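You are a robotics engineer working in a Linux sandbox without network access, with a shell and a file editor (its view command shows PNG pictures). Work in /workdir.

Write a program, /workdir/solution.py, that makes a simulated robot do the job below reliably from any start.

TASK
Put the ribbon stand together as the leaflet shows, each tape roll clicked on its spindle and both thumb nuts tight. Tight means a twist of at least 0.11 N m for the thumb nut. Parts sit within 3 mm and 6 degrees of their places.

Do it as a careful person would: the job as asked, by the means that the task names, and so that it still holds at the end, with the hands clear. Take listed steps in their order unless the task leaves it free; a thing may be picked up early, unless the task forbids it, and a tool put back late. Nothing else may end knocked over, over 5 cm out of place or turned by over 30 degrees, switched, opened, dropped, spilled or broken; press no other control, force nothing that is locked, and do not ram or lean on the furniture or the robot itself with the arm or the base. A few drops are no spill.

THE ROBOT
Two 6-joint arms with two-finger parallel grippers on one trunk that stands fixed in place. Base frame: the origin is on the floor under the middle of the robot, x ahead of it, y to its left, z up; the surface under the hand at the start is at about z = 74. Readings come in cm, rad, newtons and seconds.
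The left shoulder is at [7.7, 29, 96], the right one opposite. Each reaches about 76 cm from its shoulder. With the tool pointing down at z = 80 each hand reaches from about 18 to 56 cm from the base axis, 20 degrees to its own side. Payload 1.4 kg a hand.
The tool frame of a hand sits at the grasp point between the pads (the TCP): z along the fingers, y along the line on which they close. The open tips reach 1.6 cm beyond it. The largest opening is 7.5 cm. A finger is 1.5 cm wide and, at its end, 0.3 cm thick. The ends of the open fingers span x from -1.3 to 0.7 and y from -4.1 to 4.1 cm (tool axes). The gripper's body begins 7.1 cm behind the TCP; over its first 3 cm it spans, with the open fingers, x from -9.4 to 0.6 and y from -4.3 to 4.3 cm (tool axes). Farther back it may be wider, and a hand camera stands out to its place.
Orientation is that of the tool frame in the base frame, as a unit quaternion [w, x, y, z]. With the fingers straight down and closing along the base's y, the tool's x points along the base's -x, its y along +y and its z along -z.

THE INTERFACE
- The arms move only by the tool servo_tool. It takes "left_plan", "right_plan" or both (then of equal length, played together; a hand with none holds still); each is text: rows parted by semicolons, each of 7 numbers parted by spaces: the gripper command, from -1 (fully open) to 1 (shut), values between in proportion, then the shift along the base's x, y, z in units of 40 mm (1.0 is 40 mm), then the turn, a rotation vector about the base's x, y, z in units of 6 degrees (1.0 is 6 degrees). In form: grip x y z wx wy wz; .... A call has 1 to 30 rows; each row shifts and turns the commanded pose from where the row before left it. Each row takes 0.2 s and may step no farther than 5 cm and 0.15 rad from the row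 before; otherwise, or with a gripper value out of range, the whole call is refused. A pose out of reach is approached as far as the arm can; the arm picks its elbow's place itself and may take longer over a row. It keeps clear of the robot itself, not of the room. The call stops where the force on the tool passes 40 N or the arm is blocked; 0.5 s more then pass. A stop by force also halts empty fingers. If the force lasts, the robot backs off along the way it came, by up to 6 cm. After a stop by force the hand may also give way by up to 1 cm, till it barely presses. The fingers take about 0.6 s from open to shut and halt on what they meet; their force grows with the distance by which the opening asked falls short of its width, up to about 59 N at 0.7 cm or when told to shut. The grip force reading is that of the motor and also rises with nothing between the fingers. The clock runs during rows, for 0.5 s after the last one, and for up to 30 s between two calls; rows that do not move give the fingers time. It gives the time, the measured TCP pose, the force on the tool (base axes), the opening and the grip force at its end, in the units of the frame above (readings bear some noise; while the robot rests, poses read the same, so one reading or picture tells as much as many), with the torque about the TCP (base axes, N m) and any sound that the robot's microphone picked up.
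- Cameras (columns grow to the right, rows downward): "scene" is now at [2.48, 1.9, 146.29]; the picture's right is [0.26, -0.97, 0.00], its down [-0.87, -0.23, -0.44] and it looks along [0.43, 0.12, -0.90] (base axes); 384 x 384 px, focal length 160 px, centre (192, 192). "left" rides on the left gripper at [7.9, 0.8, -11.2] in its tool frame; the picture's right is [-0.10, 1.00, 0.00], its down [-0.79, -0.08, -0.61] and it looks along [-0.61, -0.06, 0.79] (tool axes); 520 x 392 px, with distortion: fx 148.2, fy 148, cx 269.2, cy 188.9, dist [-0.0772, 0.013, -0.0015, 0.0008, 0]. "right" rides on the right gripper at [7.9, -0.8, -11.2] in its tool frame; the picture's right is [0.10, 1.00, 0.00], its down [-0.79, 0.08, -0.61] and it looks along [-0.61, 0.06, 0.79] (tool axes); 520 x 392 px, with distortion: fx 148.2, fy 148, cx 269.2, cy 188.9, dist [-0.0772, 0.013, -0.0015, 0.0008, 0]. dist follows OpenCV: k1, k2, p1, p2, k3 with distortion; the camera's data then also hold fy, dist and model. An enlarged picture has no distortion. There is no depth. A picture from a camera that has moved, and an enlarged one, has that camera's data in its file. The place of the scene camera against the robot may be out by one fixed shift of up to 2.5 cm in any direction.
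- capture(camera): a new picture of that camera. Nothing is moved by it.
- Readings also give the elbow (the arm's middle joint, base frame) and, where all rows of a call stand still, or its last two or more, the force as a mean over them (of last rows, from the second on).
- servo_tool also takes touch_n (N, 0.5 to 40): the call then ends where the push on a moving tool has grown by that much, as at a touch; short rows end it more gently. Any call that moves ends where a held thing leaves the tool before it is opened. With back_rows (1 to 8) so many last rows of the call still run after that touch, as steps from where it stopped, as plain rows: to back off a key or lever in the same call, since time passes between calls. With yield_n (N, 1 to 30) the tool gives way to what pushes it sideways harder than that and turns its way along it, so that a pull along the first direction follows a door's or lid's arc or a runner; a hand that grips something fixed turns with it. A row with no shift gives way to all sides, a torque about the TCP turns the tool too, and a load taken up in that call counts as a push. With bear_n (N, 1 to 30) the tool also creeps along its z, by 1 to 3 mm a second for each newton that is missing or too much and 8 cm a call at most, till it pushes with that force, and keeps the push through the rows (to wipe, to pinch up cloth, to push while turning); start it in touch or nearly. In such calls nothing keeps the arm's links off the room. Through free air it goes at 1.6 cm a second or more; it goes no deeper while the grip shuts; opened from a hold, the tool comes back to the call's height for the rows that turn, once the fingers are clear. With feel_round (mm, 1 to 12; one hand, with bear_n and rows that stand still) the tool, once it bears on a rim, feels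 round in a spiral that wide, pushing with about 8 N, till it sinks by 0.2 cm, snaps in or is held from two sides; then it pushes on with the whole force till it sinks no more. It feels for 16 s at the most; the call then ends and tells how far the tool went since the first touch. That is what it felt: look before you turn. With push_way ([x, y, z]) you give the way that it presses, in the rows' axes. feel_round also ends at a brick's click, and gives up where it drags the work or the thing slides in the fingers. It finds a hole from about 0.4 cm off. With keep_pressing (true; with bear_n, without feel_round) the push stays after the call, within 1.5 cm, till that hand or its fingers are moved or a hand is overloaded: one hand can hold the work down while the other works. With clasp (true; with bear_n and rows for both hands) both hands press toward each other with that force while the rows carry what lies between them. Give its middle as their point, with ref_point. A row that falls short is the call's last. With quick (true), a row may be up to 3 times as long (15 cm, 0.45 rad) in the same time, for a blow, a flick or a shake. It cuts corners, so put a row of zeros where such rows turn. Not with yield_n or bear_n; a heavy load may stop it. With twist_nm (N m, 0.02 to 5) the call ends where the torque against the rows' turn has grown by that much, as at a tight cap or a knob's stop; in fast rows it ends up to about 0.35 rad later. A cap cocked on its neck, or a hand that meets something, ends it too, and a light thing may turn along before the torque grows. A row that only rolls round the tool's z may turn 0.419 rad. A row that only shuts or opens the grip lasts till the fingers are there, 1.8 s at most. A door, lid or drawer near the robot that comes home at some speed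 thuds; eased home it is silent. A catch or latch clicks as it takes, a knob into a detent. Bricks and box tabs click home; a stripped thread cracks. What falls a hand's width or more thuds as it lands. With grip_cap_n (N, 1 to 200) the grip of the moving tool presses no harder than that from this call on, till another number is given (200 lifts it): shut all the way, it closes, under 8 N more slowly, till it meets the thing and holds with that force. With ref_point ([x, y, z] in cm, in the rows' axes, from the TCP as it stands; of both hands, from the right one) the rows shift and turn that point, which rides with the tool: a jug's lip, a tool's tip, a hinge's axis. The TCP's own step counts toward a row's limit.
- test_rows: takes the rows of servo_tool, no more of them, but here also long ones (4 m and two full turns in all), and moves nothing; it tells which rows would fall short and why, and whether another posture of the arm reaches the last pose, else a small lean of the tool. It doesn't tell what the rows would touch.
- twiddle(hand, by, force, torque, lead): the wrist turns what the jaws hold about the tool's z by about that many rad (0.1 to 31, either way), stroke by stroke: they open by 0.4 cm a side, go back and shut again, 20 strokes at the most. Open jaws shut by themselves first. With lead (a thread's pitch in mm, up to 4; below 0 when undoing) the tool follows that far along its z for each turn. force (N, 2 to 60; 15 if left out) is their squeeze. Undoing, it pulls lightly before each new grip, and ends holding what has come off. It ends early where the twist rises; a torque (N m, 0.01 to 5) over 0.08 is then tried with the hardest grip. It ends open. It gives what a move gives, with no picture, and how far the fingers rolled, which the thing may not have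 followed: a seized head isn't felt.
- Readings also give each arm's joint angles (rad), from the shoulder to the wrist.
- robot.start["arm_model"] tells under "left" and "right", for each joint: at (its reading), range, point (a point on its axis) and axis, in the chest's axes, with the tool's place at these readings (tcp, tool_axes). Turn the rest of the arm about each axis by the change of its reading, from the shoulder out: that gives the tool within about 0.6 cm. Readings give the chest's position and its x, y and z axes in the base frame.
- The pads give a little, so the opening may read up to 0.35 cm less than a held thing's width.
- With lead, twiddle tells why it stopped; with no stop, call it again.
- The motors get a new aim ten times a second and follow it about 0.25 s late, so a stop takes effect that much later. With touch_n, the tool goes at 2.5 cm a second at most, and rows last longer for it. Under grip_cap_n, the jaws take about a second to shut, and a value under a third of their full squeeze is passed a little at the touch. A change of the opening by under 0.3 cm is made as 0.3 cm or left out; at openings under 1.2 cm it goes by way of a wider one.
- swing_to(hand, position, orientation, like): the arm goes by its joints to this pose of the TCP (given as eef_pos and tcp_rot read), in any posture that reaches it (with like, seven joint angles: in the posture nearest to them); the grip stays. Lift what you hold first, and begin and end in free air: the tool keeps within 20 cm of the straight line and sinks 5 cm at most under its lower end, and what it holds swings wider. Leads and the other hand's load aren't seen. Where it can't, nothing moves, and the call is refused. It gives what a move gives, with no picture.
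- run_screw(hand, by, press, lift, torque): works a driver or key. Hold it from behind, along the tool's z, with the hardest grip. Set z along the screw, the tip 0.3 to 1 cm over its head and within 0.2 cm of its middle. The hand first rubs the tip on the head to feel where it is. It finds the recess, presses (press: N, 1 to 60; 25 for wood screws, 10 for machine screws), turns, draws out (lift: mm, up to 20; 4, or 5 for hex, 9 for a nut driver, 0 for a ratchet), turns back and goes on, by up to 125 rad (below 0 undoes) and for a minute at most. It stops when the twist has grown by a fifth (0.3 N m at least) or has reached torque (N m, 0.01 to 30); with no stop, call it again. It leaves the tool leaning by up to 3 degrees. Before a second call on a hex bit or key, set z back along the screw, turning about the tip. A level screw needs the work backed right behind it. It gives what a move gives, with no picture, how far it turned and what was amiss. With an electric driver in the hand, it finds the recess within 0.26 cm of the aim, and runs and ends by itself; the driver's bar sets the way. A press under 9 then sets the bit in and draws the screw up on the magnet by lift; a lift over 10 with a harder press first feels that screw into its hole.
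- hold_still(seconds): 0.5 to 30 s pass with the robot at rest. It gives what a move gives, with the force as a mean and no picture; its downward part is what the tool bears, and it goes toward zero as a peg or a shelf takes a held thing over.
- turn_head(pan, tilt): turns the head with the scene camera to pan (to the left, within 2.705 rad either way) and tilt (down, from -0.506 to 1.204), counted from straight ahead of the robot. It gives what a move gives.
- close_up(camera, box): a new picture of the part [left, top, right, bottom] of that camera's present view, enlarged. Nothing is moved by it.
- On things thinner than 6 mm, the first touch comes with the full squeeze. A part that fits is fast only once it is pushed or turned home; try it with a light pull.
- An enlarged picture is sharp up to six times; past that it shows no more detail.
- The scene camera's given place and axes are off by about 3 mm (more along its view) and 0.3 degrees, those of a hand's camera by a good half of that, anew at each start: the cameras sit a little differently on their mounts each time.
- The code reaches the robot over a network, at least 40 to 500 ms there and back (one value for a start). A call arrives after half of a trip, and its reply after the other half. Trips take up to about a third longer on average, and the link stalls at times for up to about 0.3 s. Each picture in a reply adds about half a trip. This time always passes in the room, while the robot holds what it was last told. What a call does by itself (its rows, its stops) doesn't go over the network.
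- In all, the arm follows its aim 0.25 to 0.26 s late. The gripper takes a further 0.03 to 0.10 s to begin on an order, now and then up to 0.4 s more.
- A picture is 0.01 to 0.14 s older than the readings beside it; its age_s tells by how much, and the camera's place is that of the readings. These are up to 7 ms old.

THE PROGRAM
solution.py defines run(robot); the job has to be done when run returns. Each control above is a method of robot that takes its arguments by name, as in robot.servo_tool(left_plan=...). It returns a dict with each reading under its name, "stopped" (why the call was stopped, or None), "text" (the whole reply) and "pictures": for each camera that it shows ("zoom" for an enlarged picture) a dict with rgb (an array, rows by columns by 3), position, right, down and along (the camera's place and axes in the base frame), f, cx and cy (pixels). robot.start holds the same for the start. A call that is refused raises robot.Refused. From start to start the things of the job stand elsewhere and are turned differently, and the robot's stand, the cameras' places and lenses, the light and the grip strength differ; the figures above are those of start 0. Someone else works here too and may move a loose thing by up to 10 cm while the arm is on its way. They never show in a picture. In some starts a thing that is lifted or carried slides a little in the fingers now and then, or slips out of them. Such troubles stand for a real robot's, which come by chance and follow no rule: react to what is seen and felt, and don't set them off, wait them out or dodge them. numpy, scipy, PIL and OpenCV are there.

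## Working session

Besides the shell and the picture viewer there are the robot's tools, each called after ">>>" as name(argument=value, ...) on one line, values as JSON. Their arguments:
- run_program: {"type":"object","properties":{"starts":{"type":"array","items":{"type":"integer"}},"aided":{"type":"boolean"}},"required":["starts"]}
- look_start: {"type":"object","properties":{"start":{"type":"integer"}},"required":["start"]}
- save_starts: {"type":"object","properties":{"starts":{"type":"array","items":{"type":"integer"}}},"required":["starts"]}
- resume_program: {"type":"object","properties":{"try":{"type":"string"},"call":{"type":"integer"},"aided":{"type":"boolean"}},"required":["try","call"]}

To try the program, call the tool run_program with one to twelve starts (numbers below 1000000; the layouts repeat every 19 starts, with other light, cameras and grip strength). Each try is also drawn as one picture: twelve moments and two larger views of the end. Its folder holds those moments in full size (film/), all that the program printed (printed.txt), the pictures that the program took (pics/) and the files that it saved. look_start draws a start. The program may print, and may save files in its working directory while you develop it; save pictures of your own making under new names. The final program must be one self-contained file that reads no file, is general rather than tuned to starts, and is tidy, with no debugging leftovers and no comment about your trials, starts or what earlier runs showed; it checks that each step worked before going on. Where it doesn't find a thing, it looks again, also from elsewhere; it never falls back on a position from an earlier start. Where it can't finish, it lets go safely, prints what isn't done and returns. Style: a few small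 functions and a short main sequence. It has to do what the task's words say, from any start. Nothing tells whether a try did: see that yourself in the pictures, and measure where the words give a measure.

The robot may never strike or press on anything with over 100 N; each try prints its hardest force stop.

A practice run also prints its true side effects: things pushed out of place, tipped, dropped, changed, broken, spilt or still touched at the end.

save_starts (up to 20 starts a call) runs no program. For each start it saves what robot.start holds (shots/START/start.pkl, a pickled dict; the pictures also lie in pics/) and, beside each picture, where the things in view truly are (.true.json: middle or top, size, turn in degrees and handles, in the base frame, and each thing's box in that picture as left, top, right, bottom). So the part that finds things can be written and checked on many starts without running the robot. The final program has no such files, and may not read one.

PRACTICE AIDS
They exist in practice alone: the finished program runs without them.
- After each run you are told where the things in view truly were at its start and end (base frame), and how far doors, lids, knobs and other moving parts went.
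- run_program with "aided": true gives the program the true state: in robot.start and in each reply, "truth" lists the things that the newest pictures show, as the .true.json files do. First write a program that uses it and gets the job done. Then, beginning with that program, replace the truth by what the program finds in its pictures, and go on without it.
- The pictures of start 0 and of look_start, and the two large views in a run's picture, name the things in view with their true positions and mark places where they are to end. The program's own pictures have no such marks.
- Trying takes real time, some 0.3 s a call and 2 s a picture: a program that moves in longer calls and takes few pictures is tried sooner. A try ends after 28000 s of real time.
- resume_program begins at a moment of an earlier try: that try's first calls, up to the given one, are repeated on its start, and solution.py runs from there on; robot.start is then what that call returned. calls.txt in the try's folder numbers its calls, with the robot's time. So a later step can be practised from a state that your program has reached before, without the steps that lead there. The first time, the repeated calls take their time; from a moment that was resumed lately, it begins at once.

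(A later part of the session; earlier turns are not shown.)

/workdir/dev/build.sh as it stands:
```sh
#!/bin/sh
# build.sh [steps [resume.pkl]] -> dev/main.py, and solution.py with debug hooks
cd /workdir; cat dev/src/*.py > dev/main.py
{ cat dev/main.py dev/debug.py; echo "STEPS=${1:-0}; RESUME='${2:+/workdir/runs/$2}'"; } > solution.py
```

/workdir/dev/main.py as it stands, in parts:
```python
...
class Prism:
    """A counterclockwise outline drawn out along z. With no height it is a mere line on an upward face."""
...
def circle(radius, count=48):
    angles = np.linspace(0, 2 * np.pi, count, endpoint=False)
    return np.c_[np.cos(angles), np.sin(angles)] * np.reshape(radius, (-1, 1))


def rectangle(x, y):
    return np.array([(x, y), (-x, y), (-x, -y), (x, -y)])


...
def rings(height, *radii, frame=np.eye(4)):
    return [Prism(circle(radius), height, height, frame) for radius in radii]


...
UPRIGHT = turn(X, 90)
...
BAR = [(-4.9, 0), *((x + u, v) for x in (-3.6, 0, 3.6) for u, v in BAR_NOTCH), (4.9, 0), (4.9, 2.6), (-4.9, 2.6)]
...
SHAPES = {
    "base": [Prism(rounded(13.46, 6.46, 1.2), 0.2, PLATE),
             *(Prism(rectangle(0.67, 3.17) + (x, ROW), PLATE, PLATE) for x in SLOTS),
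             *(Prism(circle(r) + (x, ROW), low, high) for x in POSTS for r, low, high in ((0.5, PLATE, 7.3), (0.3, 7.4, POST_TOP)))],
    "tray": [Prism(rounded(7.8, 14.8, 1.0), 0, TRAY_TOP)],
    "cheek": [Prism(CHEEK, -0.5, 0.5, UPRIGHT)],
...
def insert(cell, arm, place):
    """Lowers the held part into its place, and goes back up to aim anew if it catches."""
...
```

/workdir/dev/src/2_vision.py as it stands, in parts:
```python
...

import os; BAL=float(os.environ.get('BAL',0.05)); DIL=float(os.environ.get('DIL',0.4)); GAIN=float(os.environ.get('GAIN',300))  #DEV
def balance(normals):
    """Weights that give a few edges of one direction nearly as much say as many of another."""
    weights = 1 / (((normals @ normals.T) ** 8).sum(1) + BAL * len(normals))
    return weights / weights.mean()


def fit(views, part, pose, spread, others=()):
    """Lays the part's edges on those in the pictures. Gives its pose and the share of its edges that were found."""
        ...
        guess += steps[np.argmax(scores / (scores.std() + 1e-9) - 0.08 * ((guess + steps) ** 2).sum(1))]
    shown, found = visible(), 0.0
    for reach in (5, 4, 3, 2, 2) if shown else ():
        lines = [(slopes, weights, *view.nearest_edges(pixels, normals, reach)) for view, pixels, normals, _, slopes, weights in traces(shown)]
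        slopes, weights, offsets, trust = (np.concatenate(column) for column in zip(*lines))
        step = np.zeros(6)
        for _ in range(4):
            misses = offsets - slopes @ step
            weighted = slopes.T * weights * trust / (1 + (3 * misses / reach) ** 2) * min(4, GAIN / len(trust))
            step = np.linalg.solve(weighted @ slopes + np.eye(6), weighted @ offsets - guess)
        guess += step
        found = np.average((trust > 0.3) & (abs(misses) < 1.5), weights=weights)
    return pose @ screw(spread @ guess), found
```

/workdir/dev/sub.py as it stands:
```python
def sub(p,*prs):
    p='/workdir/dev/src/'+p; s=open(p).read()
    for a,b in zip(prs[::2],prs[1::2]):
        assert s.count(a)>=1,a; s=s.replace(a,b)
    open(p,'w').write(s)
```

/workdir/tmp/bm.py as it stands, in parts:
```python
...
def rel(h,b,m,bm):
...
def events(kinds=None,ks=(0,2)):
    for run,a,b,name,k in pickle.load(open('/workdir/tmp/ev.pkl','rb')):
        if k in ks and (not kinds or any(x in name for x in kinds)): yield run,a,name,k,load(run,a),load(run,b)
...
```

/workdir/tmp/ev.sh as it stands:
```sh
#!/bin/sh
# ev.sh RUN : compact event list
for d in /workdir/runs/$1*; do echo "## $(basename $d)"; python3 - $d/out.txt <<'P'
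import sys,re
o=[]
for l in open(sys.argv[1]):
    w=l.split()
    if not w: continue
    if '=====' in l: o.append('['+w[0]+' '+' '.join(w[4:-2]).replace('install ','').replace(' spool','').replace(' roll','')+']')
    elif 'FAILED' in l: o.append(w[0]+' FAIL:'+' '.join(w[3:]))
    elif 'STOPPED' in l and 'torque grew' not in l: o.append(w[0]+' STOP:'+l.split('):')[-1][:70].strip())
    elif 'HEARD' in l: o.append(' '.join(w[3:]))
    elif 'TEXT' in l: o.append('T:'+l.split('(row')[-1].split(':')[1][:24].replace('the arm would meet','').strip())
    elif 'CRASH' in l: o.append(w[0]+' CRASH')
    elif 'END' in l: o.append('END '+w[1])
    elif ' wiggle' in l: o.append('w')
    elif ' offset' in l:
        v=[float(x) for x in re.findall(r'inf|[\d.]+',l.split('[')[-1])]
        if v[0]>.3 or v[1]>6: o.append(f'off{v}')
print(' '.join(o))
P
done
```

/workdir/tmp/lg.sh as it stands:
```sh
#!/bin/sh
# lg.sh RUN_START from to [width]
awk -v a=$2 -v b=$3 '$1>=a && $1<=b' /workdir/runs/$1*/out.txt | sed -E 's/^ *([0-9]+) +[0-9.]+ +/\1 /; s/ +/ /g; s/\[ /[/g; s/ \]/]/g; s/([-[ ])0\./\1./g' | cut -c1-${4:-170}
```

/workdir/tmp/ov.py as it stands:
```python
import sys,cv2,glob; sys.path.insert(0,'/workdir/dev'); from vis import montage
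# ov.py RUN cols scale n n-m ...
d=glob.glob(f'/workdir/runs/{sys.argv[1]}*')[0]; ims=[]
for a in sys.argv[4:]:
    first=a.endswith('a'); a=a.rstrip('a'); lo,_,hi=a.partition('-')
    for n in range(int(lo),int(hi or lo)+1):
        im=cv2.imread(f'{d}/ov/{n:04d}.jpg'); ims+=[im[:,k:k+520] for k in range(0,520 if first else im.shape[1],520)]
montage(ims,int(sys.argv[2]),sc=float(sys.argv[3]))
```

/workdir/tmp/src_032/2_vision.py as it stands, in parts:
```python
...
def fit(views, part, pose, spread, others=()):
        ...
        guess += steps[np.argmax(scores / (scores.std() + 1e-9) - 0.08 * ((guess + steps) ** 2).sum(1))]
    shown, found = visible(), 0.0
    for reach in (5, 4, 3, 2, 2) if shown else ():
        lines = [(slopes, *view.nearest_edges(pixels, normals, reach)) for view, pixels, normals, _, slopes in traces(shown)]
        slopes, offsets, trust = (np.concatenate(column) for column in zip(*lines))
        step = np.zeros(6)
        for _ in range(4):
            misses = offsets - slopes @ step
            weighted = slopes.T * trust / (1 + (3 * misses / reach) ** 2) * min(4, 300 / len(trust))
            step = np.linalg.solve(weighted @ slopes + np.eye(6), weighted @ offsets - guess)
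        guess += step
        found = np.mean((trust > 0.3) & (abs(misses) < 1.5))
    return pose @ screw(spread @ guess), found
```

View /workdir/start0/pics/000_scene.png

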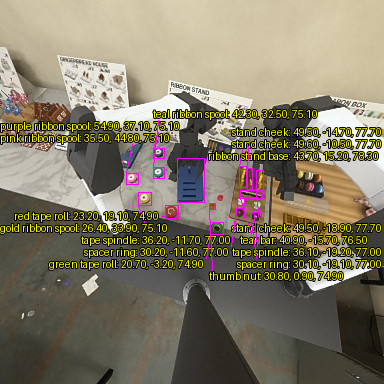

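```bash
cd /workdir
python3 - <<'P'
import sys; sys.path.insert(0,'/workdir/dev')
from sub import sub
sub('2_vision.py',"import os; BAL=float(os.environ.get('BAL',0.05)); DIL=float(os.environ.get('DIL',0.4)); GAIN=float(os.environ.get('GAIN',300))  #DEV\n","","BAL * len","0.05 * len","GAIN / len","300 / len")
P
sh dev/build.sh; cd tmp; sh ev.sh 032; time python3 bm2.py bar; python3 bm.py bar spool
```

```text
## 032_start114
[0 g] [34 g] [43 site_base] [82 cheek 1] off[0.5, 3.55] [119 cheek 2] [152 cheek 3] off[0.37, 2.22] [183 bar 1] [213 red] snap [308 green] 312 FAIL:the green roll is not where it was 325 FAIL:the green roll is not where it was 339 FAIL:the green roll is not where it was w w snap [464 pink] [506 gold] [545 ring 1] [583 ring 2] off[0.08, 8.37] [618 purple] [654 teal] [692 nut 1] w [726 nut 2] w END 1053.6
## 032_start116
[0 g] [31 g] [39 site_base] T:the arm can't take that [103 cheek 1] 108 FAIL:the fingers don't get down to the cheek 1 121 FAIL:the fingers don't get down to the cheek 1 134 FAIL:the fingers don't get down to the cheek 1 147 FAIL:the fingers don't get down to the cheek 1 161 FAIL:the fingers don't get down to the cheek 1 174 FAIL:the fingers don't get down to the cheek 1 END 248.7
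## 032_start117
[0 g] [33 g] [41 site_base] [41 cheek 1] [86 cheek 2] [119 cheek 3] w [158 bar 1] off[0.87, 1.81] [193 red] snap [293 green] 297 FAIL:the green roll is not where it was 309 FAIL:the green roll is not where it was 321 FAIL:the green roll is not where it was w w snap [450 pink] [489 gold] [530 ring 1] [570 ring 2] [605 purple] [643 teal] [678 nut 1] w [713 nut 2] w END 931.4
## 032_start118
[0 g] [33 g] [41 site_base] [132 cheek 1] 154 FAIL:something is in the way of the cheek 1 164 FAIL:something is in the way of the cheek 1 164 FAIL:the right hand can't get there with the cheek 1 174 FAIL:something is in the way of the cheek 1 184 FAIL:something is in the way of the cheek 1 195 FAIL:something is in the way of the cheek 1 END 294.2
## 032_start119
[0 g] [34 g] [42 site_base] T:the T:the T:the T:the T:the T:the T:the T:the T:the T:the T:the T:the T:the T:the T:the T:the T:the T:the T:the T:the T:the T:the T:the T:the [169 cheek 1] [204 cheek 2] w w w w w T:the arm can't take that w T:the arm can't take that w w 297 FAIL:the cheek 2 does not go in 341 FAIL:the right hand can't get there with the cheek 2 370 FAIL:the cheek 2 is not where it was 385 FAIL:no hand can get at the cheek 2 398 FAIL:no hand can get at the cheek 2 423 FAIL:the cheek 2 is not between the fingers END 572.2
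## 032_start124
[0 g] [30 g] [38 site_base] [111 cheek 1] [170 cheek 2] [199 cheek 3] [238 bar 1] w w w w w w w off[1.07, 1.38] [344 red] snap [442 green] w w w w w w snap [612 pink] [650 gold] [690 ring 1] w [729 ring 2] [766 purple] [800 teal] [836 nut 1] w w w w w w w w 939 FAIL:the nut 1 does not go in w off[0.4, 0.46] [994 nut 2] w off[0.42, 1.05] END 1201.9
## 032_start130
[0 g] [33 g] [41 site_base] [41 cheek 1] [74 cheek 2] [115 cheek 3] w w [154 bar 1] off[1.52, 1.28] [189 red] snap [293 green] 297 FAIL:the green roll is not where it was snap w w w w [446 pink] [487 gold] [528 ring 1] [566 ring 2] [601 purple] [638 teal] [673 nut 1] w [709 nut 2] 709 FAIL:no hand can get at the nut 2 717 FAIL:no hand can get at the nut 2 724 FAIL:no hand can get at the nut 2 731 FAIL:no hand can get at the nut 2 738 FAIL:no hand can get at the nut 2 745 FAIL:no hand can get at the nut 2 END 947.7
## 032_start132
[0 g] [35 g] [43 site_base] [110 cheek 1] [142 cheek 2] off[0.45, 3.55] [179 cheek 3] off[0.33, 2.65] [218 bar 1] off[0.6, 1.84] [252 red] snap w w w w w w w [416 green] snap [524 pink] [566 gold] [607 ring 1] [642 ring 2] w w w w w w w w 752 FAIL:the ring 2 does not go in 764 FAIL:something is in the way of the ring 2 764 FAIL:the left hand can't get there with the ring 2 764 FAIL:the left hand can't get there with the ring 2 764 FAIL:the left hand can't get there with the ring 2 764 FAIL:the left hand can't get there with the ring 2 END 1047.4
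[('tear bar', [9.8, 0.6, 3.0])]
[0.28 0.3  2.6  4.9  4.9 ] 0.8076557462534306
[0.28  0.33  2.575 4.88  4.9  ] 0.8205437672886897 -0.004785728684576718
  030_start1 37 bar 1 0 0.91 [-0.34  0.36  0.62  0.98]
  030_start1 39 bar 1 2 0.94 [-0.33  0.33  0.61  0.66]
  030_start6 39 bar 1 2 0.94 [-0.25  0.14  0.46  0.55]
  030_start7 57 bar 1 0 0.89 [-0.43  0.29  0.65  0.16]
  030_start7 59 bar 1 2 0.87 [-0.34  0.31  0.56  1.16]
  030_start9 45 bar 1 0 0.95 [-0.24 -0.06  0.55  0.96]
  030_start9 47 bar 1 2 0.79 [-0.29 -0.12  0.46  0.86]
  032_start114 39 bar 1 0 0.94 [-0.21 -0.2   0.79  1.55]
  032_start114 41 bar 1 2 0.95 [-0.24 -0.13  0.74 -0.06]
  032_start117 37 bar 1 0 0.94 [-0.31  0.06  0.58  2.23]
  032_start117 39 bar 1 2 0.96 [-0.35  0.07  0.57  0.62]
  032_start124 45 bar 1 0 0.91 [-0.59 -0.06  0.69  2.95]
  032_start124 47 bar 1 2 0.89 [-0.57  0.01  0.61  1.1 ]
  032_start132 42 bar 1 0 0.85 [-0.44 -0.05  0.62  0.93]
  032_start132 44 bar 1 2 0.96 [-0.48 -0.06  0.73  1.29]
bar 9 mean [-0.34  0.05  0.57  0.76  0.92] sd [0.1  0.17 0.11 0.38 0.05] minshare 0.79
spool 26 mean [-0.08  0.    0.16 -0.49  0.93] sd [0.09 0.08 0.1  0.81 0.05] minshare 0.69
real	0m8.660s
user	0m14.195s
sys	0m0.120s
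```

View /workdir/tmp/bar.png

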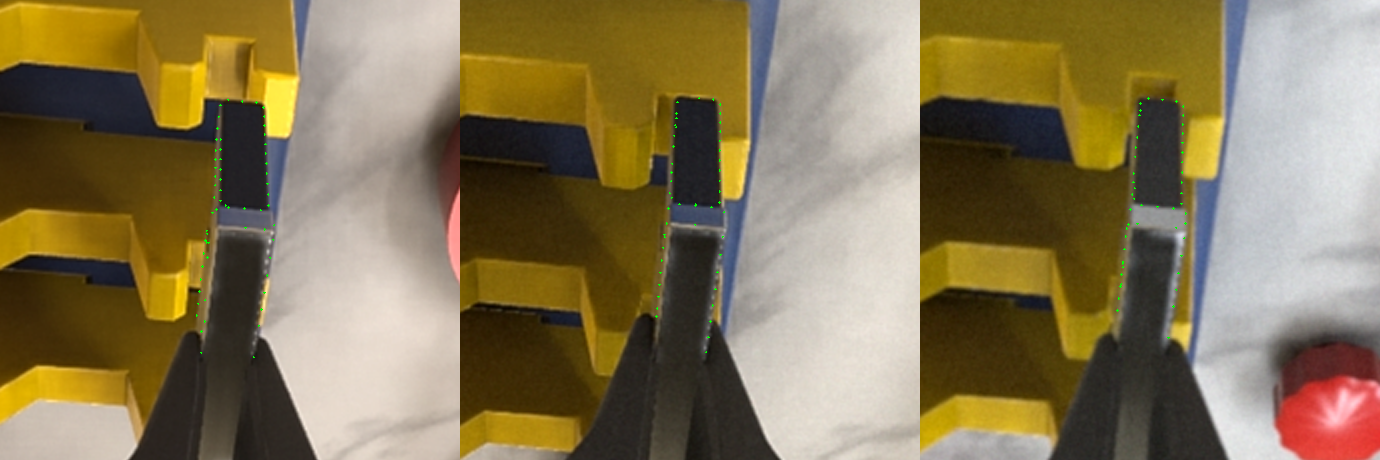

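```bash
cd /workdir/tmp; cat > bm5.py <<'P'
from bm import *
def trial(kind,E):
    R=[]; hold=None
    for run,a,name,k,h,b in E:
        tool=[x for x,l in h['arms'] if l][0]
        m,s=fit(h['views'],h['part'],h['pose'] if k==0 else tool@hold,h['spread'],h['others']); hold=inv(tool)@m
        e=rel(h,b,m,b['m'])
        if e is not None and abs(e[:3]).max()<.9 and k==2: R.append(np.r_[e,s])
    v=np.array(R); return f"{len(v)} mean {v.mean(0)} sd {v.std(0)}"
E=list(events(['bar']))
for tb,ts in ((.28,.33),(.285,.305),(.29,.31),(.3,.3),(.29,.32),(.28,.31)):
    SHAPES['bar']=[Prism(BAR,-tb,tb,UPRIGHT),Prism(rectangle(4.9,ts),2.6,3)]; print(tb,ts,trial('bar',E))
E=list(events(['spool']))
for k in (1,1.007,1.014):
    SHAPES['spool']=[Prism(circle(2.86*k), 0, 0.12), Prism(circle(2.72*k), 0.12, 2.08), Prism(circle(2.86*k), 2.08, 2.2),*rings(2.2, 1.69*k), *rings(2.05, 0.56*k)]; print(k,trial('spool',E))
P
python3 bm5.py
```

```text
0.28 0.33 9 mean [-0.18  0.03  0.28  0.41  0.93] sd [0.09 0.13 0.11 0.69 0.03]
0.285 0.305 9 mean [-0.16  0.07  0.24  0.48  0.91] sd [0.12 0.14 0.17 0.58 0.04]
0.29 0.31 9 mean [-0.1   0.07  0.13  0.44  0.89] sd [0.11 0.14 0.15 0.55 0.06]
0.3 0.3 9 mean [-0.08  0.08  0.08  0.33  0.88] sd [0.12 0.16 0.17 0.5  0.07]
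0.29 0.32 9 mean [-0.07  0.06  0.08  0.44  0.92] sd [0.13 0.14 0.19 0.67 0.05]
0.28 0.31 9 mean [-0.18  0.04  0.27  0.43  0.92] sd [0.14 0.14 0.2  0.56 0.03]
1 26 mean [-0.08  0.    0.16 -0.49  0.93] sd [0.09 0.08 0.1  0.81 0.05]
1.007 26 mean [-0.04 -0.    0.11 -0.53  0.94] sd [0.08 0.08 0.07 0.67 0.02]
1.014 26 mean [ 0.01 -0.01  0.04 -0.55  0.93] sd [0.08 0.08 0.07 0.69 0.02]
```

```bash
cd /workdir/tmp; sh lg.sh 032_start124 836 945 175
```

```text
836 fit#155 base .84 d [-.04 -.05 .15 .29 -.13 .19] | true [38.1, 13.6, 78.3] y-75 t0 err [.5 -.38 .15]
836 fit#156 teal spool .91 d [-.01 .1 .13 -1.39 1.19 -1.17] | true [40.9, 4.8, 80.3] y-137 t0 err [.31 -.41 .24]
836 offset [2] teal spool [.18 2.17]
836 ===== 16 install nut 1 real 1182
836 route [0] nut 1 left spot None [.49 1. .39] None
836 pick left nut 1 
839 cross [3] left err [-.04 -.13 .07 -.07 .18 -.25] q [22. 66. 44. 43. 105. 27.] lead [.1 -. -.3 -. .1 .1]
840 fit#157 nut 1 .90 d [-.09 .05 .2 .22 -.71 -3.19] | true [61.0, 10.8, 74.9] y-114 t0 err [.26 -.62 .11]
843 lower [3] left -.25 err [.04 -.08 .25 .05 -.06 .12] F[-3.1 . 1.] lead [-. .1 -.6 . .4 -.]
844 fit#158 nut 1 .91 d [-.13 -. -.04 -.05 -.01 -.58] | true [61.0, 10.8, 74.9] y-114 t0 err [.13 -.62 .07]
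846 lower [2] left -.30 err [.14 -.08 .3 -.14 -.22 .09] F[5.3 -2.3 .8] lead [. . -.6 . .2 -.2]
847 pick [11] [60.64 10.23 75.73] yaw 4 tilt 31 F[1.6 -.4 2.2] w 2.9
847 insert left 
850 cross [2] left err [-.34 -.03 -.32 -.08 -.25 -.76] q [22. 18. 110. 33. 66. -50.] lead [-.1 -.2 . -.4 -.1 -.5]
852 fit#159 nut 1 .75 d [.14 .26 .16 .02 .06 -.07] | true [39.8, 12.0, 86.2] y166 t1 err [.23 -.07 -.12]
852 fit#160 base .83 d [-.3 .01 -.18 .09 -.07 .42] | true [38.1, 13.6, 78.3] y-75 t0 err [.24 -.31 -.18]
857 lower [5] left .08 err [-.09 -.04 -.08 -.05 -.06 -.26] F[2.2 -1.1 .8] lead [-. . -.4 . .1 .]
858 fit#161 nut 1 .80 d [-.02 .03 . -.23 .16 .02] | true [39.1, 11.6, 83.9] y165 t1 err [.21 .12 -.05]
858 fit#162 base .72 d [.04 .1 -.04 -.03 -.1 .23] | true [38.1, 13.6, 78.3] y-75 t0 err [.28 -.21 -.22]
863 lower [5] left .38 err [-.04 .05 -.44 .2 .1 -.09] F[-1.6 .6 -1.1] lead [-.1 .3 -.4 .6 .6 .2]
866 lower [3] left 1.40 err [-.11 .06 -1.44 .59 .36 -.22] F[-3.6 .1 -.2] lead [-.2 .3 -.3 .8 .7 -.2]
867 wiggle [1] .45 [39.34 11.96 84.16] yaw -77 tilt 31 F[-1.6 -.9 2.4]
869 lower [2] left 1.39 err [-.23 .08 -1.46 .75 .87 -.] F[1.2 -.2 -.2] lead [-.3 .3 -.4 .9 .8 -.]
870 wiggle [1] .65 [39.56 11.99 84.18] yaw -78 tilt 31 F[-.8 -.5 2.2]
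872 lower [2] left 1.41 err [-.48 .02 -1.48 .73 1.79 -.01] F[-.6 -.3 -1.4] lead [-.3 .3 -.4 .8 .7 -.2]
875 fit#163 nut 1 .71 d [. .07 .08 -.15 -.06 .05] | true [38.6, 12.2, 84.9] y166 t2 err [.17 .1 .02]
875 fit#164 base .82 d [-.03 -.09 -.17 .01 -.03 -.17] | true [38.1, 13.6, 78.3] y-75 t0 err [.26 -.29 -.17]
878 lower [3] left .07 err [.03 -.01 -.07 -.07 .01 -.16] F[.3 .4 .3] lead [-.1 -.2 -.4 -. .4 -.3]
879 fit#165 nut 1 .75 d [-.04 -.02 -.01 .11 .47 -.1] | true [39.1, 11.7, 83.8] y166 t1 err [.11 -.04 .04]
879 fit#166 base .68 d [-.06 -.1 -.06 -.04 -.04 .04] | true [38.1, 13.6, 78.3] y-75 t0 err [.19 -.39 -.24]
885 lower [6] left .46 err [-.14 -.1 -.52 .22 .61 -.21] F[1.8 -1.7 .9] lead [-.3 .1 -.4 .5 .8 -.2]
888 lower [3] left 1.47 err [-.06 .07 -1.51 .22 .54 .14] F[-1.7 . 1.9] lead [-.2 .3 -.3 .6 .8 -.]
889 wiggle [1] .45 [39.22 11.78 84.16] yaw -78 tilt 30 F[-.8 .3 1.7]
891 lower [2] left 1.47 err [-.15 .03 -1.53 .5 1.07 .1] F[.8 -.1 1.] lead [-.3 .2 -.4 .8 .9 .1]
892 wiggle [1] .65 [39.45 11.75 84.18] yaw -78 tilt 31 F[. -1.1 3.2]
894 lower [2] left 1.50 err [-.45 -.06 -1.57 .79 1.99 -.05] F[-.2 .6 -.7] lead [-.3 .1 -.4 .8 .7 -.]
897 fit#167 nut 1 .73 d [-.01 .01 .01 . .22 -.01] | true [38.6, 12.0, 84.7] y166 t2 err [.11 .03 .04]
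897 fit#168 base .78 d [.01 .08 -.15 .02 .01 -.05] | true [38.1, 13.6, 78.3] y-75 t0 err [.21 -.31 -.15]
900 lower [3] left -.11 err [.03 -. .11 -.07 .19 .15] F[-.3 -.6 1.4] lead [. -.2 -.3 -.4 .4 -.1]
901 fit#169 nut 1 .78 d [.03 -.01 -.05 -.01 -.24 -.17] | true [39.1, 11.5, 83.7] y165 t2 err [.11 .14 -.06]
901 fit#170 base .65 d [.06 .11 -.07 .06 -.18 .09] | true [38.1, 13.6, 78.3] y-75 t0 err [.25 -.2 -.22]
908 lower [7] left .37 err [-.09 .12 -.4 .41 .47 .02] F[1.1 1.1 .3] lead [-.3 .3 -.3 .9 .8 .2]
911 lower [3] left 1.40 err [-.11 .12 -1.47 .93 .51 -.06] F[.3 -.8 .2] lead [-.3 .2 -.4 .9 .8 .2]
912 wiggle [1] .45 [39.24 11.84 84.15] yaw -77 tilt 31 F[-1.5 .3 1.9]
914 lower [2] left 1.41 err [-.2 .12 -1.47 1.03 1. -.18] F[.1 -.3 1.6] lead [-.3 .3 -.4 .9 .9 .]
915 wiggle [1] .65 [39.52 11.91 84.18] yaw -77 tilt 31 F[-.7 .3 2.8]
917 lower [2] left 1.43 err [-.47 .04 -1.49 1.24 1.88 -.15] F[.5 -1.1 .3] lead [-.3 .3 -.4 .9 .8 -.2]
921 fit#171 nut 1 .75 d [-.1 .08 .13 .19 -.44 -1.04] | true [38.5, 12.2, 84.8] y166 t2 err [.11 .11 .08]
921 fit#172 base .80 d [-.06 -.14 -.15 -.07 -.18 -.32] | true [38.1, 13.6, 78.3] y-75 t0 err [.19 -.33 -.15]
924 lower [3] left -.03 err [.02 .01 .03 -.32 -.18 -.27] F[1.1 -.3 .4] lead [-. -.2 -.3 -.5 .4 -.1]
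925 fit#173 nut 1 .79 d [.13 -.1 -.14 -.21 .01 .18] | true [39.2, 11.5, 83.7] y167 t1 err [.09 .03 -.07]
925 fit#174 base .68 d [.01 .01 -.06 .07 .02 .32] | true [38.1, 13.6, 78.3] y-75 t0 err [.2 -.32 -.22]
929 lower [4] left .36 err [-.02 .12 -.4 .39 .26 .03] F[-.1 .7 .3] lead [-.2 . -.3 .3 .8 -.3]
932 lower [3] left 1.37 err [-.12 .1 -1.42 .67 .5 .16] F[.8 -.7 2.3] lead [-.3 .2 -.4 .8 .9 .]
933 wiggle [1] .45 [39.2 11.77 84.17] yaw -76 tilt 31 F[-.8 1. 1.8]
935 lower [2] left 1.37 err [-.27 .03 -1.45 .87 .79 .17] F[1.7 -1.1 .4] lead [-.3 .3 -.4 .8 .8 .1]
936 wiggle [1] .65 [39.54 11.97 84.19] yaw -77 tilt 31 F[-.4 .5 3.9]
938 lower [2] left 1.44 err [-.4 -.11 -1.48 .59 1.89 -.07] F[3. -.5 -.1] lead [-.1 . -.4 .4 .6 -.1]
939 FAILED the nut 1 does not go in
939 recover 
939 put_down left 
942 cross [2] left err [-.22 -.02 -.39 -.34 .2 -.32] q [-20. 20. 132. -1. 98. 13.] lead [-.1 .1 -.4 -.2 -.3 .2]
943 fit#175 nut 1 .80 d [.04 -.06 .06 -.41 -.04 .52] | true [39.3, 44.2, 78.2] y-83 t1 err [-.04 -.57 .05]
```

```bash
cd /workdir/tmp; sh lg.sh 032_start124 256 275 175; echo; sh lg.sh 032_start124 530 612 160 | grep -v cross; ls ../runs/032_start124 | head; sed -n 864,867p ../runs/032_start124/calls.txt | cut -c1-250
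```

```text
256 lower [1] left -.01 err [.12 -.05 .01 .07 -.62 -.64] F[2.1 4. -.4] lead [.1 .1 .4 .4 -.1 -.1]
257 fit#47 bar 1 .68 d [.05 .06 -.15 -.03 -1.27 -.75] | true [31.1, 20.1, 82.1] y-77 t1 err [.1 -.32 .98]
257 fit#48 base .75 d [.07 -.02 .05 -.03 .06 -.04] | true [38.1, 13.6, 78.3] y-75 t0 err [.11 . .5]
263 lower [6] left .06 err [-.01 -.02 -.06 -.29 .12 -.07] F[-2.5 -3.4 -.3] lead [.1 -.1 -.1 -.4 .5 -.3]
267 lower [4] left 2.02 err [.07 -.15 -2.2 -.67 -.29 -.25] F[1.4 1.9 1.1] lead [.1 -.2 -.5 -.7 .6 -.4]
268 wiggle [1] .45 [32.03 17.42 83.77] yaw 102 tilt 30 F[-1.7 -3.1 1.8]
270 lower [2] left 2.01 err [.01 -.2 -2.12 -1.09 -.24 -.29] F[.7 .1 .6] lead [.1 -.3 -.4 -.9 .4 -.8]
271 wiggle [1] .65 [32.01 17.42 83.81] yaw 102 tilt 31 F[1.5 3.1 1.7]
273 lower [2] left 2.00 err [-.02 -.15 -2.21 -1.04 -.13 -.36] F[-2.3 -4.2 -.1] lead [.1 -.3 -.5 -.8 .5 -.7]

530 lower [2] left .10 err [.02 -.03 -.1 -.14 .32 .13] F[-2.6 -.4 .1] lead [.1 -.1 .1 . -.1 .3]
531 fit#96 green roll .96 d [-.02 .04 .05 -.03 .06 -.11] | true [42.9, -26.1, 79.6] y-115 t1 err [-.32 -.32 -.12]
531 fit#97 tray .83 d [.08 .07 -.12 .34 .04 .06] 
539 lower [8] left .04 err [.01 .08 -.04 .14 -.04 .04] F[-2. -.1 1.3] lead [.3 -.1 -.1 .4 -.2 .]
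544 lower [5] left 1.14 err [.01 -.02 -1.27 -.08 .02 .04] F[.2 .5 2.7] lead [.3 -. -.4 .4 -.5 -.3]
548 HEARD snap
548 pressed [.32 .04 -2.94 .35 -.6 -.29] [-1.3 -.3 14.3]
551 route [0] green roll right spot [25.39 .81] [.45 .72 .23] .7178961271178348
551 pick right green roll 
555 fit#98 green roll .93 d [.04 -.16 -.2 -.06 -.02 -.04] | true [43.0, -26.1, 77.0] y-115 t0 err [-.29 -.46 -.2]
558 lower [3] left .02 err [. -.02 -.02 .12 -.2 -.06] F[.6 .4 .4] lead [.1 -.3 -.1 .1 -. -.3]
559 fit#99 green roll .85 d [.04 -.08 -.03 .04 -.16 -.01] | true [43.0, -26.1, 77.0] y-115 t0 err [-.25 -.54 -.22]
561 lower [2] left .02 err [-.05 -.05 -.02 .05 .14 .04] F[. .8 .6] lead [-. -.3 -.1 .3 .2 .]
562 pick [11] [42.11 -26.74 77.45] yaw 13 tilt 50 F[-.5 .5 .2] w 5.63
562 put_down right 
567 fit#100 green roll .67 d [.02 .07 .07 .33 2.6 1.21] | true [26.9, .9, 79.5] y-99 t89 err [-.41 -.05 .48]
570 lower [3] left .04 err [.05 -.04 -.04 -.3 .03 .3] F[-2.6 -3.1 .6] lead [. -.3 . -.4 .1 -.]
573 lower [3] left 1.19 err [.07 -.07 -1.26 -.12 -.24 .19] F[.8 -.1 .5] lead [.1 -.3 -.4 -.6 -.4 .4]
575 route [0] green roll left spot None [1. .72 .72] None
575 pick left green roll 
579 fit#101 green roll .91 d [.28 -.41 .18 -.17 -.05 -2.17] | true [26.7, .3, 76.8] y-100 t90 err [-.1 -.08 .28]
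583 lower [4] left -.04 err [.2 -.06 .04 -.17 -.13 .31] F[1.3 .1 1.2] lead [. -. -.2 .1 .2 .1]
584 fit#102 green roll .91 d [.01 .07 .04 .02 .06 .23] | true [26.7, .3, 76.8] y-100 t90 err [-.09 -.01 .32]
586 lower [2] left -.01 err [-.11 -.02 .01 .09 .14 .19] F[-.7 -.8 1.2] lead [-.1 -. -.3 .2 .3 .4]
587 pick [12] [26.78 .3 78.08] yaw -11 tilt 0 F[.6 -1.2 .9] w 5.52
587 insert left 
593 fit#103 green roll .94 d [.12 -.01 -.01 -.14 .4 -.06] | true [38.2, 19.4, 86.2] y-166 t90 err [.46 -.05 -.06]
593 fit#104 base .82 d [.13 .07 -.12 -.07 .51 -.17] | true [38.1, 13.6, 78.3] y-75 t0 err [.29 -.14 -.12]
597 lower [4] left .03 err [.04 -.04 -.03 -.01 -.05 -.1] F[. . 1.4] lead [-.1 -.1 -.2 .5 .2 -.4]
598 fit#105 green roll .93 d [. -.03 .03 .01 .02 -.05] | true [38.4, 19.7, 84.3] y-165 t90 err [.39 -.21 -.06]
598 fit#106 base .75 d [-.15 -.14 .01 .1 .11 -.16] | true [38.1, 13.6, 78.3] y-75 t0 err [.15 -.28 -.11]
601 lower [3] left -.03 err [-.01 .04 .03 -.25 .16 .21] F[2.3 -1.6 .] lead [-. -. -.2 .1 .3 .1]
608 lower [7] left .86 err [.02 -.03 -.95 -.16 .09 -.05] F[. -.1 3.] lead [-. -. -.4 -.4 .3 .1]
612 fit#107 base .77 d [.12 .12 -.01 .17 .18 .33] | true [38.1, 13.6, 78.3] y-75 t0 err [.23 -.17 -.01]
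612 fit#108 green roll .97 d [. -.01 .07 -.44 .71 -.27] | true [38.4, 19.6, 80.2] y-166 t90 err [.33 -.18 .03]
612 offset [2] green roll [.08 .88]
612 ===== 10 install pink spool real 872
612 route [0] pink spool left spot None [.76 .88 .65] None
612 pick left pink spool 
calls.txt
film
film.png
out.txt
ov
pics
printed.txt
solution.py
st
864 991.1 s servo_tool
865 992.0 s servo_tool
866 993.0 s servo_tool
867 998.9 s servo_tool
```

```bash
cd /workdir/tmp; sh lg.sh 032_start124 442 500 160 | grep -v cross; echo; sh lg.sh 032_start132 300 375 160 | grep -v cross
```

```text
442 fit#78 base .67 d [-.02 -.03 -.06 -.23 .15 -.22] | true [38.1, 13.6, 78.3] y-75 t0 err [.1 -.22 -.06]
442 fit#79 red roll .90 d [-.04 .07 .13 -.02 .94 .35] | true [37.4, 23.1, 80.2] y-165 t90 err [.37 -.13 -.02]
442 offset [2] red roll [.15 1.01]
442 ===== 9 install green roll real 591
442 route [0] green roll right spot None [.76 .93 .71] None
442 pick right green roll 
446 fit#80 green roll 1.00 d [-.03 -.17 .03 .08 .09 -.1] | true [32.6, -9.4, 74.9] y-85 t0 err [-.16 -.23 .08]
449 lower [3] left .01 err [.05 .04 -.01 .07 .2 .05] F[-.3 .1 .4] lead [.1 -.3 -.2 -.2 .2 -.1]
450 fit#81 green roll .99 d [. .02 .02 .07 .01 -.02] | true [32.6, -9.4, 74.9] y-85 t0 err [-.16 -.21 .1]
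452 lower [2] left -.09 err [.02 .14 .09 .25 -.14 .14] F[.6 . .8] lead [.1 -.1 -.1 .3 .3 .2]
453 pick [11] [32.48 -9.75 76.07] yaw 0 tilt 1 F[-.4 .8 .1] w 5.67
453 insert right 
458 fit#82 green roll .94 d [-.01 -.06 .07 -.52 -.11 .08] | true [43.0, -26.0, 82.5] y-117 t1 err [-.35 -.43 -.11]
458 fit#83 tray .82 d [-.07 -.07 -.33 1.45 .64 .08] 
464 lower [6] left -.30 err [.21 .04 .3 -.11 -.09 .11] F[-2.3 . .3] lead [.2 -. .2 .2 -.2 .3]
465 fit#84 green roll .95 d [-.05 .07 -.01 .32 .08 -.04] | true [42.6, -26.1, 79.0] y-117 t2 err [-.31 -.54 -.05]
465 fit#85 tray .76 d [.12 -.12 -.38 .3 -.02 -.37] 
471 lower [6] left -.00 err [. -.05 . -.07 .03 -.11] F[.4 .5 -.1] lead [.2 -.2 -.2 -.1 -.4 -.]
475 lower [4] left 1.51 err [. -.01 -1.59 -.13 -.19 -.] F[-.5 1.7 2.6] lead [.2 -.3 -.4 -.5 -.5 -.]
476 wiggle [1] .45 [42.7 -26.94 78.05] yaw -33 tilt 2 F[-2. .3 4.6]
478 lower [2] left 1.46 err [.02 -.09 -1.62 -.32 -.01 .03] F[-1.8 -.5 1.7] lead [.2 -.4 -.5 -.9 -.2 .1]
479 wiggle [1] .65 [42.71 -26.85 78.07] yaw -32 tilt 2 F[-2.2 .1 2.6]
481 lower [2] left 1.45 err [.01 -.02 -1.58 -.1 -.08 -.] F[-1.4 .7 1.1] lead [.2 -.3 -.4 -.6 -.2 -.1]
484 fit#86 green roll .95 d [.03 -.05 -. -.08 -.09 -.39] | true [43.0, -26.3, 79.7] y-118 t2 err [-.39 -.53 -.05]
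484 fit#87 tray .81 d [-.04 .11 -.35 .18 .46 .19] 
486 lower [2] left .06 err [-.04 -.03 -.06 .17 .19 .11] F[.3 -.7 .1] lead [.1 -.1 .2 -.1 -.1 .1]
487 fit#88 green roll .95 d [-. -.02 .02 -.01 -.06 -.08] | true [43.0, -26.2, 79.4] y-117 t1 err [-.34 -.39 -.03]
487 fit#89 tray .85 d [.08 .09 -.13 .39 .04 .05] 
491 lower [4] left -.07 err [.03 -.03 .07 -. -.02 -.24] F[-3. .1 1.1] lead [.2 -.1 -.1 .3 -.1 -.1]
496 lower [5] left 1.19 err [.01 -.01 -1.31 -.25 -.07 .24] F[1.4 -.7 3.1] lead [.3 -.1 -.4 .3 -.4 -.1]
497 wiggle [1] .45 [42.72 -26.61 78.04] yaw -32 tilt 1 F[-2.7 .1 4.5]
499 lower [2] left 1.20 err [.02 .01 -1.31 -.47 -.01 .24] F[-.5 1.1 2.5] lead [.3 -.1 -.4 -.2 -.2 .1]
500 wiggle [1] .65 [42.72 -26.69 78.03] yaw -32 tilt 1 F[-2. .5 5.]

300 pick [12] [39.72 -10.63 77.96] yaw 22 tilt 51 F[1.5 -1.1 .3] w 5.53
300 put_down left 
305 fit#56 red roll .75 d [-. -.12 -.01 -2.62 .52 .25] | true [25.6, 11.1, 79.9] y-11 t90 err [-.04 -.68 .15]
308 lower [3] left .04 err [-.1 .08 -.04 .04 .3 -.06] F[.9 . .9] lead [-. .1 -. . .1 -.1]
312 lower [4] left .66 err [.02 .17 -.75 2.17 .06 .23] F[2.6 1.2 1.5] lead [-.2 .4 -.4 1.2 . -.]
315 route [0] red roll left spot None [1. .75 .73] None
315 pick left red roll 
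320 fit#57 red roll .88 d [.18 -.01 -.01 -.52 .08 -.46] | true [25.8, 11.2, 76.8] y-11 t90 err [.06 -.55 .08]
323 lower [3] left -.05 err [-.06 -.04 .05 -.3 -.08 .27] F[.2 .2 1.1] lead [-.2 .1 -.1 -.3 .1 .1]
324 fit#58 red roll .89 d [.02 .08 .01 -.07 .01 .22] | true [25.8, 11.2, 76.8] y-11 t90 err [.07 -.47 .08]
326 lower [2] left .04 err [.03 -.07 -.04 -.02 .15 -.18] F[-.4 -.2 1.2] lead [-.2 . -.2 -.3 .4 .]
327 pick [12] [25.78 10.93 77.84] yaw -101 tilt 11 F[.6 -.8 1.5] w 5.53
327 insert left 
332 fit#59 red roll .78 d [-.07 -.06 .24 -.01 .16 .01] | true [37.2, 3.4, 86.8] y-31 t90 err [.2 -.4 .23]
332 fit#60 base .73 d [.01 -.14 -.06 -1.07 .4 .15] | true [43.8, 10.9, 78.3] y58 t0 err [.29 -.62 -.06]
338 lower [6] left -.19 err [.12 -.11 .19 -.1 -.39 -.16] F[-2.5 2.6 -1.] lead [-. . .2 -.1 -.4 -.1]
339 fit#61 red roll .85 d [.02 .05 -.11 .1 -.11 -.01] | true [37.4, 4.0, 83.9] y-32 t91 err [.08 -.47 .22]
339 fit#62 base .75 d [-.05 -.17 -.06 -.5 .07 -.28] | true [43.8, 10.9, 78.3] y58 t0 err [.25 -.76 -.12]
341 lower [2] left -.00 err [.09 -.21 . -.28 -.22 -.19] F[-1.3 .9 -1.1] lead [-.1 -.2 .5 -.6 -.4 -.4]
345 lower [4] left 3.46 err [-.01 .02 -3.55 .03 .19 -.14] F[1.3 -1.6 2.4] lead [-.1 .2 -.4 -.3 .4 -.]
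346 wiggle [1] .45 [37.7 3.54 83.88] yaw -122 tilt 12 F[-1.6 .5 2.2]
348 lower [2] left 3.42 err [.01 .01 -3.53 .44 .15 -.16] F[1. -.3 1.] lead [-.2 . -.4 .6 .6 -.2]
349 wiggle [1] .65 [37.63 3.45 83.84] yaw -122 tilt 12 F[-1.6 2. 3.2]
351 lower [2] left 3.41 err [.09 -.07 -3.31 -.22 -.58 -.16] F[-4.7 3.5 -.7] lead [-.1 -. -.2 .2 . -.6]
354 fit#63 red roll .83 d [.01 .04 -.05 -.07 .01 .11] | true [37.2, 4.0, 85.2] y-33 t91 err [.12 -.53 .19]
354 fit#64 base .83 d [-. .02 -.05 -1.51 .47 .16] | true [43.8, 10.9, 78.3] y58 t0 err [.24 -.75 -.05]
356 lower [2] left -.01 err [.16 -.06 .01 -.15 .05 .25] F[-1.5 1.2 .1] lead [.1 . .2 -.4 -.2 .2]
357 fit#65 red roll .85 d [.05 .02 .02 -.07 .01 .18] | true [37.2, 3.8, 84.3] y-33 t91 err [.21 -.44 .2]
357 fit#66 base .82 d [.05 . -.04 -.28 .06 -.15] | true [43.8, 10.9, 78.3] y58 t0 err [.3 -.72 -.09]
363 lower [6] left .09 err [-.11 .02 -.09 .05 .07 -.1] F[-4.3 3.5 -1.2] lead [.1 .1 . -.2 -.1 .1]
367 lower [4] left 3.33 err [-. .06 -3.42 .26 .18 -.01] F[-.7 . 1.2] lead [-.1 .1 -.4 .5 .5 -.3]
368 wiggle [1] .45 [37.67 3.46 83.86] yaw -123 tilt 12 F[-.7 .6 2.6]
370 lower [2] left 3.33 err [-.03 .01 -3.4 .06 .07 .] F[-.6 1.2 2.6] lead [-.1 .1 -.4 .6 .3 -.1]
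371 wiggle [1] .65 [37.59 3.35 83.87] yaw -123 tilt 11 F[.3 -.7 3.2]
373 lower [2] left 3.31 err [-.04 -.03 -3.42 -.09 .14 .16] F[-2.2 1. .] lead [-.1 .1 -.4 .2 .7 -.1]
```

```bash
cd /workdir; cat > solution.py <<'P'
def run(robot):
    s=robot.start
    side='left' if s['left_grip_width']<7 and s['left_gripper_force']>5 else 'right'
    print(side,s['t'],s[side+'_eef_pos'],s[side+'_grip_width'])
    for k in range(2):
        r=robot.servo_tool(**{side+'_plan':'1 0 0 0 0 0 0;1 0 0 0 0 0 0'},bear_n=6,feel_round=8,push_way=[0,0,-1])
        print(r['t'],r[side+'_eef_pos'],r[side+'_force'],r['stopped'],[l[:400] for l in r['text'].split('\n') if not l.startswith(('left_','right_','truth','chest','head'))][:4])
P
```

```text
(no output)
```

>>> resume_program(try="032_start124", call=267)

```text
start 124: the program ran to its end; ended at 348 s after 2 calls; force stops 0; side effects: rs bar is still touched; picture: runs/033_start124/film.png
truly, at the start (base frame, cm): ribbon stand base middle [50.5, 1.0, 78.3], turned -90.0 degrees; stand cheek middle [56.5, -17.9, 77.7], turned -92.0 degrees; stand cheek middle [56.4, -22.1, 77.7], turned -92.0 degrees; stand cheek middle [56.3, -26.3, 77.7], turned -92.0 degrees; tear bar middle [47.8, -22.9, 76.5], turned -92.0 degrees; tape spindle middle [43.1, -18.7, 77.0], turned -92.0 degrees; tape spindle middle [42.9, -26.2, 77.0], turned -92.0 degrees; pink ribbon spool middle [57.9, 20.5, 75.1], turned -101.0 degrees; gold ribbon spool middle [38.3, 19.1, 75.1], turned -168.0 degrees; purple ribbon spool middle [42.3, 29.4, 75.1], turned -162.0 degrees; teal ribbon spool middle [53.7, 29.9, 75.1], turned 73.0 degrees; spacer ring middle [37.1, -18.6, 77.0], turned -92.0 degrees; spacer ring middle [36.9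, -26.1, 77.0], turned -92.0 degrees; red tape roll middle [31.6, 0.4, 74.9], turned -1.0 degrees; green tape roll middle [32.6, -9.4, 74.9], turned -85.0 degrees; thumb nut middle [61.0, 10.8, 74.9], turned -114.0 degrees
truly, at the end (base frame, cm): ribbon stand base middle [38.1, 13.6, 78.3], turned -75.0 degrees; stand cheek middle [34.8, 24.4, 78.4], turned -76.0 degrees; stand cheek middle [35.6, 20.9, 78.3], turned -75.0 degrees; stand cheek middle [36.4, 17.4, 78.6], turned -76.0 degrees; tear bar middle [30.8, 20.7, 81.3], turned -78.0 degrees; tape spindle middle [43.1, -18.7, 77.0], turned -91.0 degrees; tape spindle middle [42.9, -26.2, 77.0], turned -91.0 degrees; pink ribbon spool middle [57.9, 20.5, 75.1], turned -101.0 degrees; gold ribbon spool middle [39.0, 46.8, 75.1], turned -5.0 degrees; purple ribbon spool middle [42.0, 30.7, 75.1], turned -176.0 degrees; teal ribbon spool middle [53.7, 29.9, 75.1], turned 73.0 degrees; spacer ring middle [37.1, -18.6, 77.0], turned -91.0 degrees; spacer ring middle [36.9, -26.0, 77.0], turned -91.0 degrees; red tape roll middle [31.6, 0.4, 74.9], turned -1.0 degrees; green tape roll middle [32.6, -9.4, 74.9], turned -85.0 degrees; thumb nut middle [61.0, 10.8, 74.9], turned -114.0 degrees
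right 313.6 [31.54, 17.82, 84.05] 0.49
331.1 [31.13, 18.15, 83.89] [-0.6, -5.4, 7.9] None ['t: 331.1', "right joints allow a turn about the tool's z of: [2.793, -1.396]", 'the right tool went since the first touch: [-0.14, 0.16, 0.05]']
348.0 [30.76, 18.33, 83.98] [-1.1, -5.4, 7.6] None ['t: 348.0', "right joints allow a turn about the tool's z of: [2.793, -1.396]", 'the right tool went since the first touch: [-0.34, 0.16, 0.07]']
```

>>> resume_program(try="032_start132", call=345)

```text
start 132: the program ran to its end; ended at 505 s after 2 calls; force stops 0; side effects: rs tape red is still touched; picture: runs/034_start132/film.png
truly, at the start (base frame, cm): ribbon stand base middle [47.9, 11.6, 78.3], turned 109.0 degrees; stand cheek middle [53.6, -9.9, 77.7], turned -96.0 degrees; stand cheek middle [53.1, -14.1, 77.7], turned -96.0 degrees; stand cheek middle [52.7, -18.2, 77.7], turned -96.0 degrees; tear bar middle [44.5, -14.1, 76.5], turned -96.0 degrees; tape spindle middle [40.2, -9.6, 77.0], turned -96.0 degrees; tape spindle middle [39.3, -17.0, 77.0], turned -96.0 degrees; pink ribbon spool middle [53.0, 43.1, 75.1], turned -73.0 degrees; gold ribbon spool middle [44.5, 33.8, 75.1], turned -60.0 degrees; purple ribbon spool middle [31.9, 33.2, 75.1], turned 145.0 degrees; teal ribbon spool middle [58.6, 31.8, 75.1], turned 173.0 degrees; spacer ring middle [34.2, -8.9, 77.0], turned -96.0 degrees; spacer ring middle [33.3, -16.3, 77.0], turned -96.0 degrees; red tape roll middle [26.4, 12.6, 74.9], turned -16.0 degrees; green tape roll middle [29.9, 1.1, 74.9], turned -91.0 degrees; thumb nut middle [33.8, 16.1, 74.9], turned -172.0 degrees
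truly, at the end (base frame, cm): ribbon stand base middle [43.8, 10.9, 78.3], turned 58.0 degrees; stand cheek middle [38.3, 1.0, 78.2], turned 59.0 degrees; stand cheek middle [40.2, 4.1, 78.2], turned 58.0 degrees; stand cheek middle [42.1, 7.2, 78.2], turned 58.0 degrees; tear bar middle [44.0, 1.7, 80.1], turned -121.0 degrees; tape spindle middle [37.2, 3.3, 82.8], turned -31.0 degrees; tape spindle middle [39.3, -17.1, 77.0], turned -97.0 degrees; pink ribbon spool middle [53.0, 43.1, 75.1], turned -73.0 degrees; gold ribbon spool middle [44.5, 33.8, 75.1], turned -60.0 degrees; purple ribbon spool middle [31.9, 33.2, 75.1], turned 145.0 degrees; teal ribbon spool middle [58.6, 31.8, 75.1], turned 173.0 degrees; spacer ring middle [34.3, -9.0, 77.0], turned -97.0 degrees; spacer ring middle [33.3, -16.4, 77.0], turned -97.0 degrees; red tape roll middle [37.2, 3.3, 82.8], turned -29.0 degrees; green tape roll middle [32.2, 47.5, 74.9], turned 20.0 degrees; thumb nut middle [33.8, 16.1, 74.9], turned -172.0 degrees
left 470.2 [37.78, 3.64, 83.78] 5.53
487.7 [37.44, 3.09, 83.78] [2.5, 0.6, 9.1] None ['t: 487.7', "left joints allow a turn about the tool's z of: [0.524, -3.665]", 'the left tool went since the first touch: [-0.18, -0.34, 0.05]']
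504.7 [37.49, 2.92, 83.8] [-0.7, 3.7, 8.7] None ['t: 504.7', "left joints allow a turn about the tool's z of: [0.524, -3.491]", 'the left tool went since the first touch: [0.03, -0.16, 0.04]']
```

```bash
cd /workdir/tmp; sh lg.sh 032_start114 308 356 150 | grep -v "cross.*q \[-\?[3-9]"; python3 ov.py 032_start114 4 0.6 57-64
```

```text
308 fit#60 base .73 d [-.03 -.03 .07 -.33 .18 -.15] | true [41.1, 15.0, 78.3] y26 t0 err [-1.25 -.06 .07]
308 fit#61 red roll .90 d [-. -.06 .09 -.23 -.18 .18] | true [31.9, 12.5, 80.2] y116 t90 err [-1.25 -.03 .15]
308 offset [2] red roll [.11 .34]
308 ===== 9 install green roll real 473
308 route [0] green roll right spot None [.74 .93 .69] None
308 pick right green roll 
312 fit#62 green roll .28 d [-.2 .2 -.11 .1 .65 .03] | true [20.7, -3.2, 74.9] y-67 t0 err [-1.39 -.01 -.06]
312 fit#63 green roll .28 d [-.2 .2 -.11 .08 .65 .02] | true [20.7, -3.2, 74.9] y-67 t0 err [-1.39 -.01 -.06]
312 FAILED the green roll is not where it was
312 recover 
314 take_stock 
322 take_stock [8] base[40. 14.9] tray[41.1 -16.] green roll[19.5 -3.4] pink spool[34.2 44.6] gold spool[25.2 33.8] purple spool[53.7 37.] teal spool[
322 route [0] green roll right spot None [.68 .93 .53] None
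322 pick right green roll 
325 fit#64 green roll .28 d [-.1 .13 -.09 -.03 .65 .03] | true [20.7, -3.2, 74.9] y-67 t0 err [-1.31 -.07 -.04]
325 fit#65 green roll .28 d [-.09 .13 -.1 -.05 .67 .02] | true [20.7, -3.2, 74.9] y-67 t0 err [-1.31 -.07 -.05]
325 FAILED the green roll is not where it was
325 recover 
327 take_stock 
336 take_stock [9] base[40. 14.9] tray[41.1 -16.] green roll[19.5 -3.4] pink spool[34.2 44.6] gold spool[25.2 33.8] purple spool[53.7 37.] teal spool[
336 route [0] green roll right spot None [.56 .93 .44] None
336 pick right green roll 
339 fit#66 green roll .32 d [-.22 .21 -.04 .21 .76 .03] | true [20.7, -3.2, 74.9] y-67 t0 err [-1.41 -. .01]
339 fit#67 green roll .32 d [-.22 .21 -.04 .18 .75 .02] | true [20.7, -3.2, 74.9] y-67 t0 err [-1.41 -. .01]
339 FAILED the green roll is not where it was
339 recover 
341 take_stock 
350 take_stock [9] base[40. 14.9] tray[41.1 -16.] green roll[19.5 -3.4] pink spool[34.2 44.6] gold spool[25.2 33.8] purple spool[53.7 37.] teal spool[
350 route [0] green roll right spot None [.62 .93 .51] None
350 pick right green roll 
353 fit#68 green roll .99 d [-.3 .18 .08 .06 .28 .12] | true [20.7, -3.2, 74.9] y-67 t0 err [-1.49 -.03 .13]
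356 lower [3] left -.05 err [.09 . .05 -.03 -.05 .1] F[.4 .7 .7] lead [-.1 -.1 -.2 -.1 .2 .2]
```

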